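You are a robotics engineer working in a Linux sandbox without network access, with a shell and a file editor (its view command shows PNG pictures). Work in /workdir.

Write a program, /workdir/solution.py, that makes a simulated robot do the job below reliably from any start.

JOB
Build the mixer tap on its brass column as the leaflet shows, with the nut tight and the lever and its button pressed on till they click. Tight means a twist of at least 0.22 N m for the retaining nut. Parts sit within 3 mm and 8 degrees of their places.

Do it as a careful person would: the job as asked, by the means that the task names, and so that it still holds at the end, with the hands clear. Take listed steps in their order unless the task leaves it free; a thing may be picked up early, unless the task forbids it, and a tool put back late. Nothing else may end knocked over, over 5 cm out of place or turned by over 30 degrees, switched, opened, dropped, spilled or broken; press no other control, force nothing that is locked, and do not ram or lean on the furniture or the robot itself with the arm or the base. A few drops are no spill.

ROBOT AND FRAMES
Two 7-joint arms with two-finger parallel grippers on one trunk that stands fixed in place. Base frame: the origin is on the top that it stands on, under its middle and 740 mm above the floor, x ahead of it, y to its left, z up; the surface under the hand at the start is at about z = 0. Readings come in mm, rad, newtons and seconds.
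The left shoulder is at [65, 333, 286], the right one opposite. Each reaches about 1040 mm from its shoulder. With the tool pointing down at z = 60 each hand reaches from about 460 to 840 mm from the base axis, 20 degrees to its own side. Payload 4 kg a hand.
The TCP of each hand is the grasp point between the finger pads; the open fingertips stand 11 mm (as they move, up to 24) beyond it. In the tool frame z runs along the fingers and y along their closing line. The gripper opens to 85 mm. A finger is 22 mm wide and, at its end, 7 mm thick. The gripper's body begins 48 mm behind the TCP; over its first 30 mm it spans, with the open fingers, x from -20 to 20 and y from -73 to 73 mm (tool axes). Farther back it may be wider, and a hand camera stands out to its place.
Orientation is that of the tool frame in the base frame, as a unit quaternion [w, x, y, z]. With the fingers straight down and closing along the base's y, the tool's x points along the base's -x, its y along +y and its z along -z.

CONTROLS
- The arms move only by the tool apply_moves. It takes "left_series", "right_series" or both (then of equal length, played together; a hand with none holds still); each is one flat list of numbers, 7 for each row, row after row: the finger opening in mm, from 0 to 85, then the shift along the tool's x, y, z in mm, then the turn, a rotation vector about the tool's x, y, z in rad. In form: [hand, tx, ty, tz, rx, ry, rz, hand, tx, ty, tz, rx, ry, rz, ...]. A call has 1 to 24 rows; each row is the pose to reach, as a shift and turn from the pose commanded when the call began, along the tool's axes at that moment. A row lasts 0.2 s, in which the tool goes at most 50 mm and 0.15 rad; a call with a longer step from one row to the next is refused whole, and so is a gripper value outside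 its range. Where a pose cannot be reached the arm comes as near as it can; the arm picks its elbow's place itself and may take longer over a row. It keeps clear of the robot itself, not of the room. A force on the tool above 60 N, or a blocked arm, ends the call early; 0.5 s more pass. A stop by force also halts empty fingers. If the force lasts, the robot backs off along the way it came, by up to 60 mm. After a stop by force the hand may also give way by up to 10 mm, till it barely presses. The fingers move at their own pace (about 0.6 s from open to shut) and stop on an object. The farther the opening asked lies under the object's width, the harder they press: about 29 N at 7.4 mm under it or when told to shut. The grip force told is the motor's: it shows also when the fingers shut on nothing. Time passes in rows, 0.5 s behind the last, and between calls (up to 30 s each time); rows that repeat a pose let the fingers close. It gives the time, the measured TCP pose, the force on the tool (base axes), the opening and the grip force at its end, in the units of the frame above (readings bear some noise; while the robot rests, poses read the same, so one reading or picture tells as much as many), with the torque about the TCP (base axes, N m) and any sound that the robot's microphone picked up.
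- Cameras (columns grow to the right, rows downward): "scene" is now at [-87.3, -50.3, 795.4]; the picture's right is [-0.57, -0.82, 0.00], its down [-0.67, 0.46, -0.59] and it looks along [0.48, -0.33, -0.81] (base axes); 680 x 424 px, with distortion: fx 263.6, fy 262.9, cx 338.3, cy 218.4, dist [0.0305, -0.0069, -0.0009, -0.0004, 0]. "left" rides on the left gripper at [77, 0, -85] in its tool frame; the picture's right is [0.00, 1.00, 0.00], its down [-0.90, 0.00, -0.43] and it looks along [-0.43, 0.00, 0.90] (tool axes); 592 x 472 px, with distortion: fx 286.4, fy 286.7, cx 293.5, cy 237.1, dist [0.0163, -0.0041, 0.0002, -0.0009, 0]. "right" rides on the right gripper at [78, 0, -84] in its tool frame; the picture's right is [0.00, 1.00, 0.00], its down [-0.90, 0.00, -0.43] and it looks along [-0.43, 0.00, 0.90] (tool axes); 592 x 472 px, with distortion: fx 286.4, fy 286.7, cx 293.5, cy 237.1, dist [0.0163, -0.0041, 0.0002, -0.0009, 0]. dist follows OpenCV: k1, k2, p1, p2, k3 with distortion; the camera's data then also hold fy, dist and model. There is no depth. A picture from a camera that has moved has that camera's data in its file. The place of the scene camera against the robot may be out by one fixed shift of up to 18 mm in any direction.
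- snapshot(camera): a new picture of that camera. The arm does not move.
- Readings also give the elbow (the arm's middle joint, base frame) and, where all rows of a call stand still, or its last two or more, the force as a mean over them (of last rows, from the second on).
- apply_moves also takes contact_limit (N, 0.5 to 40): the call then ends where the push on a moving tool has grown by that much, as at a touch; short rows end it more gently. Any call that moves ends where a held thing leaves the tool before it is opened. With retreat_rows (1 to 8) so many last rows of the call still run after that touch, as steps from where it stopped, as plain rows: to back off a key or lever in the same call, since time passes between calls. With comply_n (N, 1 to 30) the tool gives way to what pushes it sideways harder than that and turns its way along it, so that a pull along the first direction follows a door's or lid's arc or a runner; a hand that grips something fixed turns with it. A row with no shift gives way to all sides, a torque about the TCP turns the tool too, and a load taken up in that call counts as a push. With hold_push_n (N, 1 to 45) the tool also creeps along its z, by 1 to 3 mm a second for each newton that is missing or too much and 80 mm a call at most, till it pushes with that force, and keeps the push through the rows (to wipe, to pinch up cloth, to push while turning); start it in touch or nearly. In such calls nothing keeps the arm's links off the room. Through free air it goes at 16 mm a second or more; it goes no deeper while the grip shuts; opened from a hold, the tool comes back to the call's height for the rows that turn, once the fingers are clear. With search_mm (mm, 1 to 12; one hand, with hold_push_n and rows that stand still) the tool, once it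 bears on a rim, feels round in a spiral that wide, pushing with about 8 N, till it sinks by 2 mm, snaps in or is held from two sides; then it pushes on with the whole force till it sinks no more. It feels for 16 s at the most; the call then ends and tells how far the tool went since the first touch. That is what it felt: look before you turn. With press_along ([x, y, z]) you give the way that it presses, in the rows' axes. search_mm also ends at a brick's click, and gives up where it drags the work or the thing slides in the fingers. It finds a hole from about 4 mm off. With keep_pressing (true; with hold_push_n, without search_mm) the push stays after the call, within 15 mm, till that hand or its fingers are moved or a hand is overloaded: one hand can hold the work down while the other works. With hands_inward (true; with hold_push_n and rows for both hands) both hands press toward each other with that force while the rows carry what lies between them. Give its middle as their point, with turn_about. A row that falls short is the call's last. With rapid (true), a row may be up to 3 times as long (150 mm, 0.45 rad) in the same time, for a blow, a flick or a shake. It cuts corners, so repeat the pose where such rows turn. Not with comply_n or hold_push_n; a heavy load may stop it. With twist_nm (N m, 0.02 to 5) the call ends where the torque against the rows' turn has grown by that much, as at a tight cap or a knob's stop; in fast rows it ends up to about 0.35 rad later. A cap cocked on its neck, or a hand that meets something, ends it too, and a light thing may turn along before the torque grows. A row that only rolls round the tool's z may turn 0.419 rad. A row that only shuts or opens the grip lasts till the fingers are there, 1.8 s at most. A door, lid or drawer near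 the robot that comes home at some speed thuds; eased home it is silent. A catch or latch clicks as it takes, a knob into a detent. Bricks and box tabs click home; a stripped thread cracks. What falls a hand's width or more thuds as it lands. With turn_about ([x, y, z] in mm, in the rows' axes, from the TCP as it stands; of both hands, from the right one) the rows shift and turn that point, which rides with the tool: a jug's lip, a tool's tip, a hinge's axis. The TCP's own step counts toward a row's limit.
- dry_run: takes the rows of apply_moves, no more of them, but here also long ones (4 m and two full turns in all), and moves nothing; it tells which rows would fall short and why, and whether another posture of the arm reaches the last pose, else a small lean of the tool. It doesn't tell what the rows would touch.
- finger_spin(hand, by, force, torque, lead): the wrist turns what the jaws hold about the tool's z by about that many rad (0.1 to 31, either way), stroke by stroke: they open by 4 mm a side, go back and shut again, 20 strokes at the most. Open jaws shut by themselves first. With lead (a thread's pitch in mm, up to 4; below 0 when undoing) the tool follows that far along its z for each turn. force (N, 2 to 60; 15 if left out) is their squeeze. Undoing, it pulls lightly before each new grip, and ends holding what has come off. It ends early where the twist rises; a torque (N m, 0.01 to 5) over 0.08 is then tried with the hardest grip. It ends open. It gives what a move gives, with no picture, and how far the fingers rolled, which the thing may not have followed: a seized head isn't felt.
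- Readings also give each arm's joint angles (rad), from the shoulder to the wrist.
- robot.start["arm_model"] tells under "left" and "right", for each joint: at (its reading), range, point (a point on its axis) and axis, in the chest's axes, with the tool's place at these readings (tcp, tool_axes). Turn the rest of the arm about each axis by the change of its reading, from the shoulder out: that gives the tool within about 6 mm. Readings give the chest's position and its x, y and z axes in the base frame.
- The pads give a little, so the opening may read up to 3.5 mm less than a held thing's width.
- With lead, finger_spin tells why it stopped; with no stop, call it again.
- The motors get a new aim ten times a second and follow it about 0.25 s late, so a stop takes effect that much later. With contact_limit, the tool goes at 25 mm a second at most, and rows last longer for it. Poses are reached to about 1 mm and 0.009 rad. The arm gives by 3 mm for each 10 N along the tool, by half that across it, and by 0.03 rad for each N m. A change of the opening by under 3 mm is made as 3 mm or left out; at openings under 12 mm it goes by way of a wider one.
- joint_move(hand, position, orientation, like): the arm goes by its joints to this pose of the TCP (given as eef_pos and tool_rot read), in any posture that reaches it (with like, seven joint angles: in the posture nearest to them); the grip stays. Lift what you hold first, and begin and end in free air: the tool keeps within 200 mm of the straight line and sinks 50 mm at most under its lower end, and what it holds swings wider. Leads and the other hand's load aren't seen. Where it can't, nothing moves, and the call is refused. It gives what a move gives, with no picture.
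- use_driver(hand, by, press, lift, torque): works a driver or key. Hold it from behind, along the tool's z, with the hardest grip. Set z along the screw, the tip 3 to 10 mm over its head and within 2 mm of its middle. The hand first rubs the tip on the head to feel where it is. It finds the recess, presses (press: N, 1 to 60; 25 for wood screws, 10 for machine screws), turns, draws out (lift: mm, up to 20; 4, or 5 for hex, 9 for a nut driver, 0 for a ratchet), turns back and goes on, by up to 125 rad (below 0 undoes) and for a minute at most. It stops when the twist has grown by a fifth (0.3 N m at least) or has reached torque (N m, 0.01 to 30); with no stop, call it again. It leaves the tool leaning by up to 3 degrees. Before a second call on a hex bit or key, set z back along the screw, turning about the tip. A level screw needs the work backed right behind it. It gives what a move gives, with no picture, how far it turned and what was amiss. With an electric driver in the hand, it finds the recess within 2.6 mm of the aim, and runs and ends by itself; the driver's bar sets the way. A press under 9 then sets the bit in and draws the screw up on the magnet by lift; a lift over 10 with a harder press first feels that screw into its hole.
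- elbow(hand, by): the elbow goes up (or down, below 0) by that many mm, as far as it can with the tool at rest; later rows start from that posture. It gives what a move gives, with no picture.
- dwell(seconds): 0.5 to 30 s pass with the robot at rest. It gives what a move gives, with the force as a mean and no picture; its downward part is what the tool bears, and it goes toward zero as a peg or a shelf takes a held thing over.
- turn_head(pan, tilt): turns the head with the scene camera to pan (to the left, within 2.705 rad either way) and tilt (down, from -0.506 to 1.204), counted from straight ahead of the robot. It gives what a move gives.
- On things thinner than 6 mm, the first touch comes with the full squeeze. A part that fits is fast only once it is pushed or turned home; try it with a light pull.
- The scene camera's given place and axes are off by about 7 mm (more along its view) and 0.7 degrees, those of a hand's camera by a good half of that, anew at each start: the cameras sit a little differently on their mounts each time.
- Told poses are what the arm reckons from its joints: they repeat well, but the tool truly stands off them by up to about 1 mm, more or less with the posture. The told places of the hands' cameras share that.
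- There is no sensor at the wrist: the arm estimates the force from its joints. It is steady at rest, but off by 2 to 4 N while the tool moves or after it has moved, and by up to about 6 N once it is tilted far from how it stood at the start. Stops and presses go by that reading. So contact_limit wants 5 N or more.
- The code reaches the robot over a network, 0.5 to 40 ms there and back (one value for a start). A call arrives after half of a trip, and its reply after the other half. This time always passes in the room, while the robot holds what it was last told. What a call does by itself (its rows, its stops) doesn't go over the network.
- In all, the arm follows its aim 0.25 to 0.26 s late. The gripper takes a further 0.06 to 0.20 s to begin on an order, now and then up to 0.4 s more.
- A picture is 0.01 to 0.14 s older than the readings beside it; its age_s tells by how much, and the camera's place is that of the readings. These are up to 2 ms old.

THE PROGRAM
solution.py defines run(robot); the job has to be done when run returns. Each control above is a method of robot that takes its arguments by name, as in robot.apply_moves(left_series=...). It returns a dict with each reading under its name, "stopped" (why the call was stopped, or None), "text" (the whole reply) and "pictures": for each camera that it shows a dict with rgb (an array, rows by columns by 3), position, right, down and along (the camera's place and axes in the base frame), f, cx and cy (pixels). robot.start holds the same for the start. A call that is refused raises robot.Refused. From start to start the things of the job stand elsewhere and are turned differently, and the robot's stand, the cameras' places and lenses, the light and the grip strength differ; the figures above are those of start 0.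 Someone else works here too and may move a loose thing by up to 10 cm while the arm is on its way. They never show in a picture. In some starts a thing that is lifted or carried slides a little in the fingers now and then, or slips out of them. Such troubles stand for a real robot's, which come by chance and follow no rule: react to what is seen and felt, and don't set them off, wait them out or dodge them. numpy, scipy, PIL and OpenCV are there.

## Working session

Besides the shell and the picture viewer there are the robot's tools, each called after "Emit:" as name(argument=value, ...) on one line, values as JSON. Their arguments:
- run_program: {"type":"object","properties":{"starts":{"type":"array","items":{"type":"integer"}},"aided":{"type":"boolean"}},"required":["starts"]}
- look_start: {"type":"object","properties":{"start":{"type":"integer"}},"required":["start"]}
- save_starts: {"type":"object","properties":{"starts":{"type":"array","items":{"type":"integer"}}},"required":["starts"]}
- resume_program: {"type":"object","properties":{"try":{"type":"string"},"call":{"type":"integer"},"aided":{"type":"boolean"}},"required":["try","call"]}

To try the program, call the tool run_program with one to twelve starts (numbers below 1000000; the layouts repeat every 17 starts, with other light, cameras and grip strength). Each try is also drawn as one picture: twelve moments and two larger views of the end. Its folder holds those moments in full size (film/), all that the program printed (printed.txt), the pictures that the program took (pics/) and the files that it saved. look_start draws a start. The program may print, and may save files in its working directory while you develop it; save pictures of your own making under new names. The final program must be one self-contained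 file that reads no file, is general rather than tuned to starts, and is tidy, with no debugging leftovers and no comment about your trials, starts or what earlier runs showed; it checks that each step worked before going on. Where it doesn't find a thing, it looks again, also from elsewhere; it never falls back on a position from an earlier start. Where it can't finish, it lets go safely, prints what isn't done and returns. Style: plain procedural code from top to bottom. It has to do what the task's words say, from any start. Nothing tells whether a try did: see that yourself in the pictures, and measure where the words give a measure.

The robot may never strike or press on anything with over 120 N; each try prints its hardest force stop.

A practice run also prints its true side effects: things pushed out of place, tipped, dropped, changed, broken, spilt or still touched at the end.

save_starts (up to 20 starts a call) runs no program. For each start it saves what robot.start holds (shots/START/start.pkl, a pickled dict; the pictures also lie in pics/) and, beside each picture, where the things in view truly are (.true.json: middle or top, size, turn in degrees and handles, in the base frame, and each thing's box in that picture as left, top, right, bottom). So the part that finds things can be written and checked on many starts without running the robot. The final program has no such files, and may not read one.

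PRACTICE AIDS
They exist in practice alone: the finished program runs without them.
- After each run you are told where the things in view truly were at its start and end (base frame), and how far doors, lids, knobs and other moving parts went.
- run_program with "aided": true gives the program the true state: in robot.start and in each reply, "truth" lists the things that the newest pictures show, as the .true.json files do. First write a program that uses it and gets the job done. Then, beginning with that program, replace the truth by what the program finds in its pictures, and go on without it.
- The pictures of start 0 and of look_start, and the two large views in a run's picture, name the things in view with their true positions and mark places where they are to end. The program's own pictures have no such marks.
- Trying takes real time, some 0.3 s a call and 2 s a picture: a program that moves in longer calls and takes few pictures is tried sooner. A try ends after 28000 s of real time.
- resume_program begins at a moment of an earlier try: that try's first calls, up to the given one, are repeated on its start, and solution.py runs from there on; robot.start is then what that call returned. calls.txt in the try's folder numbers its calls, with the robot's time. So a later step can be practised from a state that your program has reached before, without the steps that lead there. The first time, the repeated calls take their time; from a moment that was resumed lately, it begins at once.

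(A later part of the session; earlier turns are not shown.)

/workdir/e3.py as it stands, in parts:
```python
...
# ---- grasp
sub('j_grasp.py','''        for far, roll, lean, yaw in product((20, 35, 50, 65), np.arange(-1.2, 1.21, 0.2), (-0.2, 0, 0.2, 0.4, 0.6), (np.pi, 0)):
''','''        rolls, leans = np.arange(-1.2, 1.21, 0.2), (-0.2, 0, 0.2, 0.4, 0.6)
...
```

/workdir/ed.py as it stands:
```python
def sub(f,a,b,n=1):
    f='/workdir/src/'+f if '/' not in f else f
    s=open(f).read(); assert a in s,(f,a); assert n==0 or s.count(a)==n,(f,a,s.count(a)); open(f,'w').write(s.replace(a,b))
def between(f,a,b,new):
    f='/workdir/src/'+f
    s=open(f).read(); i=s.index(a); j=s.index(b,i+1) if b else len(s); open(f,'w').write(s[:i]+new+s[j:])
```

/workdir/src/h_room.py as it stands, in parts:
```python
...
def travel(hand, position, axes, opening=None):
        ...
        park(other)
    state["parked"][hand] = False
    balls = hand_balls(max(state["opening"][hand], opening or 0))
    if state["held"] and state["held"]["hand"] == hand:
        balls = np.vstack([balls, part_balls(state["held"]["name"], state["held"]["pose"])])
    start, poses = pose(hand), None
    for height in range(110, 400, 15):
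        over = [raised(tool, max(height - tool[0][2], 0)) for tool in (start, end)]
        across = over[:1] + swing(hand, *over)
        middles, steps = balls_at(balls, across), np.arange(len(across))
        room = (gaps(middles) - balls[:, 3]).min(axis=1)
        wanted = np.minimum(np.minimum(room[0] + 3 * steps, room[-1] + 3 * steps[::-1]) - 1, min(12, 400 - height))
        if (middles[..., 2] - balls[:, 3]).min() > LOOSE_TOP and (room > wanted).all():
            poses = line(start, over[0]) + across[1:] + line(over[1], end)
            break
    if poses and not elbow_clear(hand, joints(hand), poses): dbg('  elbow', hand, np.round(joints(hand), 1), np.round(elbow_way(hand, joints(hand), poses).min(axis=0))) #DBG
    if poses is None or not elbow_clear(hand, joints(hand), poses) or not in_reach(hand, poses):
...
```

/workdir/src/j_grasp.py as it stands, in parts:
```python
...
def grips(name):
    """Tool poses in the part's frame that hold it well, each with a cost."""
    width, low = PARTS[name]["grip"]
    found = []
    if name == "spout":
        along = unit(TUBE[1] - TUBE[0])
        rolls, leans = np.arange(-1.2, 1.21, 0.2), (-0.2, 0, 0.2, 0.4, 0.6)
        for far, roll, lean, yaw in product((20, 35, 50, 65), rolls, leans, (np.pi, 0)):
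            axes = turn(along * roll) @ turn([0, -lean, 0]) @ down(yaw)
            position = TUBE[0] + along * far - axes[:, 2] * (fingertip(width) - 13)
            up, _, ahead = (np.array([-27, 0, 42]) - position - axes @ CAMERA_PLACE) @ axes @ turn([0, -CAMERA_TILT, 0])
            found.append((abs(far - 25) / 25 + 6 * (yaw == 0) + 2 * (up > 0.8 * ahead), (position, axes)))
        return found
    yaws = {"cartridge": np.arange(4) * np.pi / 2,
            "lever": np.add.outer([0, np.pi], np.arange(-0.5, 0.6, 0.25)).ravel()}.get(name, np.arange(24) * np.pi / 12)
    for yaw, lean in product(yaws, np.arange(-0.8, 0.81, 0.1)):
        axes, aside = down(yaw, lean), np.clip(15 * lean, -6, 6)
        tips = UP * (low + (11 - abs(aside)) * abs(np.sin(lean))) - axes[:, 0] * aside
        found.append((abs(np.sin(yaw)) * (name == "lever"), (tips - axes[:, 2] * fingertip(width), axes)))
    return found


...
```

```bash
cd /workdir; export OMP_NUM_THREADS=1; python - <<'E'
from ed import *
sub('j_grasp.py','''        for far, roll, lean, yaw in product((20, 35, 50, 65), rolls, leans, (np.pi, 0)):
''','''        for far, roll, lean, yaw in product((20, 35, 50), rolls, leans, (np.pi, 0)):    # farther out, the hub sinks
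''',1)
sub('j_grasp.py','''found.append((abs(far - 25) / 25 + 6 * (yaw == 0) + 2 * (up > 0.8 * ahead), (position, axes)))''','''found.append((((far - 22) / 15) ** 2 + 6 * (yaw == 0) + 2 * (up > 0.8 * ahead), (position, axes)))''',1)
E
python mkfinal.py /workdir/solution.py; sed -n 1,700p solution.py | grep -v "^$" | sed -n 150,560p
```

```text
unused ['run'] twice []
unused local in_reach {None}
2181 lines; long: []
    if stop:
        raise Trouble("the %s arm was stopped on its way: %s" % (hand, stop))
def settle(hand, position, axes):
    """Asks for a pose until the arm has truly come to it."""
    for _ in range(3):
        here, tool = pose(hand)
        if np.linalg.norm(here - position) < 0.4 and np.linalg.norm(rotvec(axes @ tool.T)) < 0.006:
            return
        go(hand, line((here, tool), (position, axes), 10) + [(position, axes)])
def set_opening(hand, opening):
    follow(hand, [pose(hand)] * 3, opening)
    return state["reply"][hand + "_width"]
def reposture(hand, position, axes):
    """Goes to a pose by the joints, ending with the elbow up."""
    x, y, z, w = Rotation.from_matrix(axes).as_quat()
    angles = posture(hand, position, axes)
    if angles is None:
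        raise Trouble("the %s arm cannot reach %s" % (hand, np.round(position)))
    call("joint_move", hand=hand, position=position.tolist(), orientation=[w, x, y, z], like=angles.tolist())
def polar(hand, position, axes):
    """A pose as wrist place (from the shoulder), roll against the arm's plane, and the remaining lean."""
    reach = position - WRIST * axes[:, 2] - shoulder(hand)
    lean = np.cross(-UP, axes[:, 2])
    lean = lean * np.arccos(np.clip(-axes[2, 2], -1, 1)) / max(np.linalg.norm(lean), 1e-9)
    yaw = bearing((turn(-lean) @ axes)[:, 0])
    return reach, wrap(yaw - bearing(reach)), turn(-yaw * UP) @ lean
def swing(hand, start, end):
    """Poses from start to end that keep the wrist off the shoulder and the last joint off its stop."""
    (reach0, roll0, lean0), (reach1, roll1, lean1) = polar(hand, *start), polar(hand, *end)
    if np.linalg.norm(start[0] - pose(hand)[0]) < 400 and abs(roll0) > 2.2:
        told = joints(hand)[6] * (1 if hand == "right" else -1)
        roll0 = told + wrap(roll0 - told) if abs(told) > 1.6 else roll0
    radius0, radius1 = np.hypot(*reach0[:2]), np.hypot(*reach1[:2])
    dense = []
    for part in np.linspace(0, 1, 300):
        azimuth = bearing(reach0) + part * (bearing(reach1) - bearing(reach0))
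        chord = reach0 + part * (reach1 - reach0)
        radius = max(chord @ heading(azimuth), min(radius0 + part * (radius1 - radius0), 300))
        yaw = azimuth + roll0 + part * (roll1 - roll0)
        axes = turn(yaw * UP) @ turn(lean0 + part * (lean1 - lean0)) @ down(0)
        dense.append((shoulder(hand) + radius * heading(azimuth) + chord[2] * UP + WRIST * axes[:, 2], axes))
    poses, last = [], dense[0]
    for here in dense[1:-1]:
        if np.linalg.norm(here[0] - last[0]) > 32 or np.linalg.norm(rotvec(last[1].T @ here[1])) > 0.115:
            poses.append(here)
            last = here
    return poses + [end]
def in_reach(hand, poses):
    """Asks the robot whether the arm can follow these poses from where it is."""
    picks = np.unique(np.linspace(0, len(poses) - 1, 24).round().astype(int))
    try:
        reply = call("dry_run", **series(hand, pose(hand), [poses[i] for i in picks], state["opening"][hand]))
    except Trouble:
        return False
    return "fall short" not in reply["text"]
# ---------------------------------------------------------------- cameras
CAMERA_PLACE, CAMERA_TILT = np.array([77.0, 0.0, -84.6]), 0.445     # of a hand's camera, in the tool frame
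def as_view(camera, picture):
    """A picture with all that is needed to measure in it."""
    view = View(camera=camera, rgb=np.asarray(picture["rgb"]), dist=np.array(picture["dist"], float),
                told=(np.array(picture["position"], float),
                      np.column_stack([picture["right"], picture["down"], picture["along"]])),
                lens=np.array([[picture["f"], 0, picture["cx"]], [0, picture["fy"], picture["cy"]], [0, 0, 1.0]]))
    if camera in HANDS:
        view["tool"], view["width"] = pose(camera), state["reply"][camera + "_width"]
    return view
def look(camera):
    return as_view(camera, call("snapshot", camera=camera)["pictures"][camera])
def camera_pose(view, mount=None):
    """The told place and axes of the camera, corrected by how it sits on its mount."""
    mount = state["mount"][view["camera"]] if mount is None else mount
    position, axes = view["told"]
    return position - state["offset"][view["camera"]] + axes @ mount[:3], axes @ turn(mount[3:])
def told_offset(views):
    """The steady shift between the told places of a hand's camera and the told poses of its tool."""
    slope = np.vstack([np.hstack([np.eye(3), view["told"][1]]) for view in views] + [0.02 * np.eye(6)])
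    shifts = [view["told"][0] - view["tool"][0] - view["tool"][1] @ CAMERA_PLACE for view in views] + [np.zeros(6)]
    return np.linalg.lstsq(slope, np.concatenate(shifts), rcond=None)[0][:3]
def project(view, points, mount=None):
    """The pixels at which a view shows these points."""
    position, axes = camera_pose(view, mount)
    local = (np.asarray(points, float) - position) @ axes
    depth = np.maximum(local[..., 2], 1e-3)
    x, y = np.clip(local[..., 0] / depth, -2, 2), np.clip(local[..., 1] / depth, -2, 2)
    k1, k2, p1, p2 = view["dist"][:4]
    r2 = x * x + y * y
    gain = 1 + k1 * r2 + k2 * r2 * r2
    u = x * gain + 2 * p1 * x * y + p2 * (r2 + 2 * x * x)
    v = y * gain + 2 * p2 * x * y + p1 * (r2 + 2 * y * y)
    lens = view["lens"]
    return np.stack([lens[0, 0] * u + lens[0, 2], lens[1, 1] * v + lens[1, 2]], axis=-1)
def sample(image, pixels):
    """The image's values between its pixels; zero outside it."""
    shape = pixels.shape[:-1]
    flat = pixels.reshape(-1, 2).astype(np.float32)
    padded = np.concatenate([flat, np.zeros((-len(flat) % 512, 2), np.float32)]).reshape(-1, 512, 2)
    values = cv2.remap(image, padded, None, cv2.INTER_LINEAR)
    return values.reshape((-1,) + image.shape[2:])[:len(flat)].reshape(shape + image.shape[2:])
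def in_sight(view, points):
    """Which points lie inside the picture and are not behind the hand's own fingers."""
    position, axes = camera_pose(view)
    pixels = project(view, points)
    rows, columns = view["rgb"].shape[:2]
    u, v = pixels[..., 0], pixels[..., 1]
    inside = (u > 2) & (u < columns - 3) & (v > 2) & (v < rows - 3) & ((points - position) @ axes[:, 2] > 20)
    if view["camera"] in HANDS:
        tcp, tool = view["tool"]
        eye, local = (position - tcp) @ tool, (points - tcp) @ tool
        gap, tip = view["width"] / 2, fingertip(view["width"])
        for x in (12, 0, -12):
            part = (eye[0] - x) / np.maximum(eye[0] - local[..., 0], 1e-3)
            aside, depth = np.abs(eye[1] + part * (local[..., 1] - eye[1])), eye[2] + part * (local[..., 2] - eye[2])
            finger = (aside > gap - 1.5) & (depth < tip + 2) & ((aside < gap + 11) | (depth < tip - 16))
            inside &= ~((part < 1) & (finger | (depth < -30)))
    return inside
def ground(x_range, y_range, pitch, height):
    """A level grid of points."""
    xs, ys = np.meshgrid(np.arange(*x_range, pitch), np.arange(*y_range, pitch), indexing="ij")
    return np.stack([xs, ys, np.full(xs.shape, float(height))], axis=-1)
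def bench_colour(view, logs):
    """The commonest green on the bench in this view or, if it shows too little, in the camera's last one."""
    points = ground((-60, 560), (-1200, 800), 5, 0).reshape(-1, 3)
    seen = sample(cv2.blur(logs, (3, 3)), project(view, points[in_sight(view, points)]))
    red, blue = seen[:, 1], seen[:, 2]
    seen = seen[(red + blue < -0.16) & (red > -0.5) & (red < 0.15) & (blue > -0.6) & (blue < 0.05)]
    if len(seen) > 400:
        counts, reds, blues = np.histogram2d(seen[:, 1], seen[:, 2], 65, [[-0.5, 0.15], [-0.6, 0.05]])
        i, j = np.unravel_index(cv2.GaussianBlur(counts, (0, 0), 2).argmax(), counts.shape)
        common = np.hypot(seen[:, 1] - reds[i], seen[:, 2] - blues[j]) < 0.06
        state["bench"][view["camera"]] = np.median(seen[common], axis=0)
    return state["bench"].get(view["camera"], np.float32([4.7, -0.17, -0.23]))
@lru_cache(2)
def colours(view):
    """Per pixel: brightness, redness and blueness, as logarithms against the green of the bench."""
    logs = np.log(cv2.GaussianBlur(view["rgb"].astype(np.float32), (0, 0), 0.7) + 6)
    logs = np.dstack([logs.mean(axis=2), logs[..., 0] - logs[..., 1], logs[..., 2] - logs[..., 1]])
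    if "bench" not in view:
        view["bench"] = bench_colour(view, logs)
    return logs - view["bench"]
def peaks(score, spacing, least):
    """Indices of the local maxima above a least value, the best first."""
    tops = cv2.dilate(score, np.ones((2 * spacing + 1,) * 2, np.uint8))
    found = np.argwhere((score >= tops) & (score > least))
    return [tuple(index) for index in found[np.argsort(-score[tuple(found.T)])]]
# ---------------------------------------------------------------- fitting outlines to pictures
# An outline is an array with a row for each edge point: the point, the edge's direction, and the change of colour
# (in the layers of shades) that is expected across the edge, from its right side to its left.
def edge_rows(points, directions, change):
    points = np.asarray(points, float)
    change = np.pad(unit(change), (0, 5 - len(change)))
    return np.hstack([points, np.broadcast_to(directions, points.shape), np.tile(change, (len(points), 1))])
def circle(radius, height, change, middle=(0, 0), count=48):
    """A level circle; change is the colour inside it less that outside it."""
    angles = np.arange(count) * 2 * np.pi / count
    cos, sin = np.cos(angles), np.sin(angles)
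    points = np.column_stack([middle[0] + radius * cos, middle[1] + radius * sin, np.full(count, height)])
    return edge_rows(points, np.column_stack([-sin, cos, 0 * cos]), change)
def stroke(start, end, change, count=8):
    return edge_rows(np.linspace(start, end, count), unit(np.subtract(end, start)), change)
def flanks(eye, start, end, radius, change, count=8):
    """The two outer edges of a round bar as the eye sees them; change is the bar's colour less that beside it."""
    start, end = np.array(start, float), np.array(end, float)
    along = unit(end - start)
    toward = eye - start - along * ((eye - start) @ along)
    near = min(radius / max(np.linalg.norm(toward), 1e-9), 1.0)
    toward = unit(toward + 1e-9)
    forth, aside = radius * near * toward, radius * np.sqrt(1 - near ** 2) * np.cross(along, toward)
    return np.vstack([stroke(start + forth + aside, end + forth + aside, change, count),
                      stroke(end + forth - aside, start + forth - aside, change, count)])
def drum(eye, radius, low, high, change):
    """The silhouette of a cylinder about the z axis."""
    top, bottom = circle(radius, high, change), circle(radius, low, change)
    top[:, 3:6] *= np.sign(eye[2] - high)
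    bottom[:, 3:6] *= np.sign(eye[2] - low)
    near = top[:, :2] @ eye[:2] > radius ** 2
    rows = [top[near != (eye[2] > high)], bottom[near != (eye[2] < low)]]
    count = int(np.hypot(*eye[:2]) / np.linalg.norm(eye) * (high - low) / 2.5)
    if near.any() and count > 1:
        rows.append(flanks(eye, (0, 0, low), (0, 0, high), radius, change, count))
    return np.vstack(rows)
def behind(points, eye, radius, low, high):
    """Which points an upright cylinder about the z axis hides from the eye."""
    along = eye - points
    climb = np.where(np.abs(along[:, 2]) < 1e-6, 1e-6, along[:, 2])
    first, last = np.sort([(low - points[:, 2]) / climb, (high - points[:, 2]) / climb], axis=0)
    first, last = np.maximum(first, 0), np.minimum(last, 1)
    nearest = -np.sum(points[:, :2] * along[:, :2], axis=1) / np.maximum(np.sum(along[:, :2] ** 2, axis=1), 1e-9)
    gap = np.linalg.norm(points[:, :2] + along[:, :2] * np.clip(nearest, first, last)[:, None], axis=1)
    return (last > first + 1e-6) & (gap < radius)
@lru_cache(7)
def shades(view):
    """The picture, scaled so that the bench reads 1 in each colour, and two more layers: how grey and blue it is."""
    _, red, blue = colours(view).transpose(2, 0, 1)
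    grey = np.clip(red / 0.17, 0, 1) * np.clip((blue + 0.2) / 0.15, 0, 1) * np.clip((0.42 - red) / 0.12, 0, 1)
    level, red, blue = view["bench"]
    bench = np.exp(level - (red + blue) / 3 + np.float32([red, 0, blue]))
    layers = np.dstack([(view["rgb"] + np.float32(6)) / bench, 0.5 * grey, 0.5 * likeness(view, BLUE)])
    return cv2.GaussianBlur(layers, (0, 0), 0.8)
def left_of(pixels, ahead):
    """Unit vectors across an edge in the picture, toward its left side."""
    along = ahead - pixels
    along /= np.maximum(np.linalg.norm(along, axis=-1, keepdims=True), 1e-9)
    return np.stack([along[..., 1], -along[..., 0]], axis=-1)
def find_edges(view, pixels, normals, change, reach):
    """For each edge point, the offset along its normal of the best edge within reach, and that edge's strength."""
    offsets = np.arange(-reach - 1.5, reach + 1.6, 0.5)
    profile = sample(shades(view), pixels[:, None] + normals[:, None] * offsets[None, :, None])
    strength = np.maximum(np.sum((profile[:, 4:] - profile[:, :-4]) * change[:, None], axis=-1), 0)
    offsets = offsets[2:-2]
    is_top = (strength[:, 1:-1] >= strength[:, :-2]) & (strength[:, 1:-1] > strength[:, 2:])
    liking = np.sqrt(strength[:, 1:-1]) * is_top * np.exp(-0.5 * (offsets[1:-1] / reach) ** 2)
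    rows, best = np.arange(len(pixels)), liking.argmax(axis=1) + 1
    before, top, after = strength[rows, best - 1], strength[rows, best], strength[rows, best + 1]
    fraction = np.clip(0.5 * (after - before) / np.maximum(2 * top - before - after, 1e-6), -0.5, 0.5)
    return offsets[best] + 0.5 * fraction, top * (liking.max(axis=1) > 0)
def fit(views, outline, placed, guess, reaches, prior=None):
    """Fits numbers so that an outline lies on the edges in the pictures.
    placed(numbers, view) gives the outline's position and axes and the camera's mount; outline(eye) gives the edges
    seen from a place in the outline's own frame. Returns the numbers and the share of edge points that were met.
    """
    numbers = np.array(guess, float)
    def pixels_of(values, view, points):
        position, axes, mount = placed(values, view)
        return project(view, position + points @ axes.T, mount)
    def misses(values):
        parts = [weight * np.sum((pixels_of(values, view, points) - found) * normals, axis=1)
                 for view, points, found, normals, weight in edges]
        return np.concatenate(parts)
    for reach in reaches:
        edges = []
        for view in views:
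            position, axes, mount = placed(numbers, view)
            rows = outline(axes.T @ (camera_pose(view, mount)[0] - position))
            rows = rows[in_sight(view, position + rows[:, :3] @ axes.T)]
            if len(rows):
                pixels = pixels_of(numbers, view, rows[:, :3])
                normals = left_of(pixels, pixels_of(numbers, view, rows[:, :3] + 0.1 * rows[:, 3:6]))
                offsets, strength = find_edges(view, pixels, normals, rows[:, 6:], reach)
                weight = np.clip((strength - 0.04) / 0.12, 0, 1)
                edges.append((view, rows[:, :3], pixels + normals * offsets[:, None], normals, weight))
        if sum(len(edge[1]) for edge in edges) < 12:
            return numbers, 0.0
        for _ in range(4):
            miss = misses(numbers)
            trust = 1 / (1 + (miss / max(0.4, reach / 4)) ** 2)
            slope = np.column_stack([(misses(numbers + 1e-4 * step) - miss) / 1e-4 for step in np.eye(len(numbers))])
            stiffness = 1e-6 + (0 if prior is None else 1 / np.square(prior)) * np.ones(len(numbers))
            numbers -= np.linalg.solve(slope.T @ (trust[:, None] * slope) + np.diag(stiffness),
                                       slope.T @ (trust * miss) + stiffness * (numbers - guess))
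    weight = np.concatenate([edge[4] for edge in edges])
    return numbers, float(np.mean((np.abs(misses(numbers)) < 0.9 * weight) & (weight > 0.2)))
# ---------------------------------------------------------------- the plate with the column
PLATE_TOP, DOT_SPAN = 20.0, 54.0
def shifted(image, x, y, pitch):
    """A map of the bench, read x and y mm farther on."""
    return np.roll(image, (-round(x / pitch), -round(y / pitch)), (0, 1))
def spot_plate(view):
    """Score (up to 3), middle and yaw of the best red dot, blue dot and dark triangle on wood."""
    points = ground((150, 620), (-1000, 700), 2.5, PLATE_TOP)
    flat = sample(colours(view), project(view, points)) * in_sight(view, points)[..., None]
    inner = cv2.GaussianBlur(flat, (0, 0), 1.5)
    around = np.median([shifted(inner, *(16 * heading(a)[:2]), 2.5) for a in np.arange(10) * np.pi / 5], axis=0)
    spots = inner - around
    on_wood = (around[..., 1] > 0.22) & (around[..., 2] < -0.08)
    wood = ((inner[..., 1] > 0.22) & (inner[..., 2] < -0.08)).astype(np.float32)
    marks = [spots[..., 1] / 0.45, np.minimum(spots[..., 2] / 0.5, -spots[..., 1] / 0.2), -spots[..., 0] / 0.3]
    marks = [cv2.GaussianBlur(cv2.dilate(np.clip(mark * on_wood, 0, 1), np.ones((3, 3), np.uint8)), (0, 0), 0.7)
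             for mark in marks]
    best = (0.0, None, None)
    for yaw in np.radians(np.arange(-180, 180, 3)):
        frame = turn(yaw * UP)[:2, :2]
        score = sum(shifted(mark, *(frame @ at), 2.5)
                    for mark, at in zip(marks, ([0, DOT_SPAN], [0, -DOT_SPAN], [-42, 0])))
        score *= sum(shifted(wood, *(frame @ [x, y]), 2.5) for x in (-28, 28) for y in (-62, -40, 40, 62)) / 8
        if score.max() > best[0]:
            best = (float(score.max()), points[np.unravel_index(score.argmax(), score.shape)], float(yaw))
    return best
def plate_outline(eye):
    """The dots, the triangle and the screws, in the plate's frame."""
    corners = [(-51.45, 0, 0), (-37.56, -7.2, 0), (-37.56, 7.2, 0)]
    rows = [circle(8.75, 0, (0, -1, -0.2), (0, DOT_SPAN), 24), circle(8.75, 0, (-1, -0.3, 0.8), (0, -DOT_SPAN), 24)]
    rows += [stroke(corners[i], corners[i - 2], (-1, -0.6, -0.2))[2:-2] for i in range(3)]
    rows += [circle(3.66, 0.7, (0, 0.4, 1), (x, y), 12) for x in (-48, 48) for y in (-68, 68)]
    rows = np.vstack(rows)
    return rows[~behind(rows[:, :3], eye, 25, 0, 82)]
def fit_plate(views, middle, yaw, mount):
    """The plate's middle and yaw, the camera's mount, and the share of the marks' edges that were met."""
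    def placed(numbers, _):
        return np.array([numbers[0], numbers[1], PLATE_TOP]), turn(numbers[2] * UP), numbers[3:]
    numbers, met = fit(views, plate_outline, placed, [middle[0], middle[1], yaw, *mount],
                       (12, 8, 5, 3, 2), [300, 300, 30, 15, 15, 15, 0.06, 0.06, 0.06])
    return np.array([numbers[0], numbers[1], 0.0]), numbers[2], numbers[3:], met
# ---------------------------------------------------------------- the parts
# A part's frame has its origin under the middle of its round body, z up its axis and x toward its tube, lug or handle.
# tint: the ranges of its redness, blueness and perhaps brightness
# face: the inner radius, outer radius and height of its top face
# grip: its width between the fingers, and how high over its underside the fingertips stay
# telltale: the radius, height and angle off the line of sight at which it shows its tint when it is on the tap
GREY, BRASS, RED = ((0.1, 0.38), (-0.17, 0.3), (-0.75, 9)), ((0.11, 0.48), (-3, -0.06)), ((0.62, 3), (-1, 0.6))
BLUE, TEAL = ((-3, 0.15), (0.38, 2)), ((-3, -0.13), (0.03, 0.6))
PARTS = {
    "foot ring": dict(tint=GREY, face=(22.7, 28, 11), radius=28.5, height=12, grip=(57, 1.5), telltale=(25, 12, 1.5)),
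    "glide ring": dict(tint=GREY, face=(22.5, 28, 7.5), radius=28, height=8, grip=(56, 1.5), telltale=(22.5, 5, 0.3)),
    "spout": dict(tint=GREY, face=(22.7, 27.3, 42), radius=26.5, height=42, grip=(21, None), telltale=(25, 42, 1.5)),
    "cartridge": dict(tint=BLUE, face=(0, 20, 22), radius=17.5, height=70, grip=(9, 49), telltale=(17.5, 30, 0.3)),
    "nut": dict(tint=BRASS, face=(0, 25, 26), radius=25.5, height=30, grip=(51, 8), telltale=(22, 16, 0.3)),
    "limiter ring": dict(tint=RED, face=(12, 16.5, 8), radius=16.5, height=9, grip=(33, 1.5), telltale=(12, 5.5, 0.3)),
    "dome": dict(tint=GREY, face=(18.4, 26, 42), radius=29, height=43, grip=(58, 12), telltale=(23, 41, 1.1)),
    "lever": dict(tint=GREY, face=(0, 20, 28), radius=21, height=28, grip=(42, 6), telltale=(17, 28, 1.5)),
    "button": dict(tint=TEAL, face=(0, 9, 13), radius=9, height=15, grip=(18, 5), telltale=(9, 10, 0.3)),
}
KEYED = ("spout", "cartridge", "lever")
LIGHTER, DARKER, GREYER, BLUER = (1, 0.5, 1, 2), (-1, -0.5, -1, -2), (0, 0, 0, 1), (0, 0, 0, 0, 1)
TUBE = np.array([[40, 0, 25.0], [140, 0, 63.0]])
SPOUT_TIP = 0.23                # how far the spout tips forward when it stands on the bench
HANDLE = np.array([[30, 0, 23.5], [88, 0, 32.5]])
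def outline_of(name, eye, keyed=True):
    """The edges of a part that can be seen from a place in its own frame."""
    if name == "foot ring":
        rows = [circle(22.7, 10.9, DARKER), circle(27.7, 11.3, LIGHTER)]
    elif name == "glide ring":
        rows = [circle(22.5, 7.2, DARKER), circle(28.3, 7.6, LIGHTER)]
    elif name == "spout":
        rows = [flanks(eye, *TUBE, 9, GREYER, 20)]
        if eye[2] > 42 + 0.5 * np.hypot(*eye[:2]):
            rows += [circle(22.5, 42, np.negative(GREYER)), circle(26.7, 42, GREYER)]
        else:
            rows += [drum(eye, 26, 0, 42, GREYER), flanks(eye, (161, 0, 31), (161, 0, 54), 10, GREYER, 8)]
    elif name == "cartridge":
        stem = [(4.3, -4.3, 69.6), (4.3, 4.3, 69.6), (-4.3, 4.3, 69.6), (-4.3, -4.3, 69.6)]
        lug = [(18, -3, 30), (21.4, -3, 30), (21.4, 3, 30), (18, 3, 30)]
        body, neck = drum(eye, 17.5, 0, 35.5, BLUER), drum(eye, 11.6, 35.5, 46.5, np.negative(BLUER))
        before_body = behind(neck[:, :3], 2 * neck[:, :3].mean(axis=0) - eye, 17, 0, 35.5)
        rows = [body[~behind(body[:, :3], eye, 13, 35, 47) & ~behind(body[:, :3], eye, 7, 35, 70)],
                neck[before_body & ~behind(neck[:, :3], eye, 7, 35, 70)]]
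        if keyed:
            lug = np.vstack([stroke(lug[i], lug[i + 1], LIGHTER, 5)[1:-1] for i in range(3)])
            rows += [lug[~behind(lug[:, :3], eye, 17, 0, 35)]]
            rows += [stroke(stem[i - 1], stem[i], LIGHTER, 5)[1:-1] for i in range(4)]
    elif name == "nut":
        rows = [circle(12.4, 29.4, (-1, -0.7, 0)), circle(25.5, 29.5, (1, 0.3, -0.3))]
    elif name == "limiter ring":
        rows = [circle(11.9, 7.8, (-1, 0.3, 0)), circle(16.9, 8, (1, -0.3, -0.2))]
    elif name == "dome":
        rows = [circle(18.4, 43, DARKER), circle(27.4, 38.9, LIGHTER)]
    elif name == "lever":
        rows = [circle(5.8, 28, DARKER, count=24), circle(20.5, 27.3, (1, 0, 1), count=36),
                stroke(HANDLE[0] - [0, 9.1, 0], HANDLE[1] - [0, 8.3, 0], (0.4, 0.2, 0.4, 2), 16),
                stroke(HANDLE[1] + [0, 8.3, 0], HANDLE[0] + [0, 9.1, 0], (0.4, 0.2, 0.4, 2), 16)]
    else:
        head, stub = drum(eye, 8.8, 5, 13.5, (-1, 0, 1)), drum(eye, 5, 0, 5, (-1, 0, 1))
        rows = [head[~behind(2 * head[:, :3] - eye, eye, 4.8, 0, 4.9)],
                stub[~behind(2 * stub[:, :3] - eye, eye, 9, 4.8, 13.7)]]
    return np.vstack(rows)
@lru_cache(3)
def likeness(view, tint):
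    """Per pixel, from 0 to 1: how well its colour matches a tint."""
    light, red, blue = colours(view).transpose(2, 0, 1)
    inside = [np.minimum(value - low, high - value) / blur + 0.5
              for value, (low, high), blur in zip((red, blue - 0.2 * light, light), tint, (0.08, 0.12, 0.3))]
    return np.clip(inside, 0, 1).prod(axis=0)
def spot(view, tint, face, x_range, y_range):
    """Scores (up to 1) and places of the round faces of this colour and size that the view shows."""
    inner, outer, height = face
    points = ground(x_range, y_range, 2.0, height)
    seen = in_sight(view, points)
    flat = sample(likeness(view, tint), project(view, points)) * seen
    x, y = np.meshgrid(*[np.arange(-40, 41, 2.0)] * 2, indexing="ij")
    radius, sector = np.hypot(x, y), np.floor(np.arctan2(y, x) / np.pi * 2 + 0.5) % 4
    def mean(image, mask):
        return cv2.filter2D(image, -1, (mask / mask.sum()).astype(np.float32), borderType=cv2.BORDER_CONSTANT)
    band = (radius >= inner) & (radius <= outer)
    arcs = np.array([mean(flat, band & (sector == k)) for k in range(4)])
    beside = mean(flat, (radius > outer + 4) & (radius < outer + 11))
    if inner:
        beside = np.maximum(beside, mean(flat, radius < inner - 3))
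    score = (arcs.mean(axis=0) + arcs.min(axis=0)) / 2 - beside
    score *= mean(seen.astype(np.float32), radius < outer + 6) > 0.9
    return [(float(score[index]), points[index] * [1, 1, 0]) for index in peaks(score, 8, 0.15)[:8]]
# ---------------------------------------------------------------- keeping clear of things
# A block is a rounded box: middle, axes, half sizes and radius. The hand and what it holds are a set of balls.
LOOSE_TOP = 100.0               # nothing that lies about on the bench is taller
LEAFLET_LEAN = 0.49
WALL = 580.0                    # how far to the right of the column the arms may go
def bar(start, end, radius):
    """The block of a round bar."""
    along = np.subtract(end, start)
    axes = turn(bearing(along) * UP) @ turn([0, -np.arctan2(along[2], np.hypot(*along[:2])), 0])
    return np.add(start, end) / 2, axes, np.array([np.linalg.norm(along) / 2, 0, 0]), radius
def leaflet_block(foot, yaw, half_width):
    axes = turn(yaw * UP) @ turn([0, LEAFLET_LEAN, 0])
    return foot + axes @ [40, 0, 150], axes, np.array([40, half_width, 150]), 0.0
def blocks(with_tap=True):
    """The robot's own posts, the walls, the plate and the leaflet, and the tap as far as it is built."""
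    found = [bar(shoulder(hand) * [1, 1, 0], shoulder(hand), 52) for hand in HANDS] + [bar([0, 0, 0], [0, 0, 750], 48)]
    if "plate" in state:
        middle, front = state["plate"], state["front"]
```

```bash
cd /workdir; export OMP_NUM_THREADS=1; sed -i 's/def swing(hand, start, end)/def sweep(hand, start, end)/; s/ swing(hand, \*over)/ sweep(hand, *over)/' src/c_move.py src/h_room.py; grep -n "[ =(]swing(" src/[a-n]_*.py; python mkfinal.py /workdir/solution.py; cp solution.py final_058.py; rm -rf src_bak_2315; cp -r src src_bak_2315; python -c "import solution"
```

```text
unused ['run'] twice []
unused local in_reach {None}
2181 lines; long: []
```

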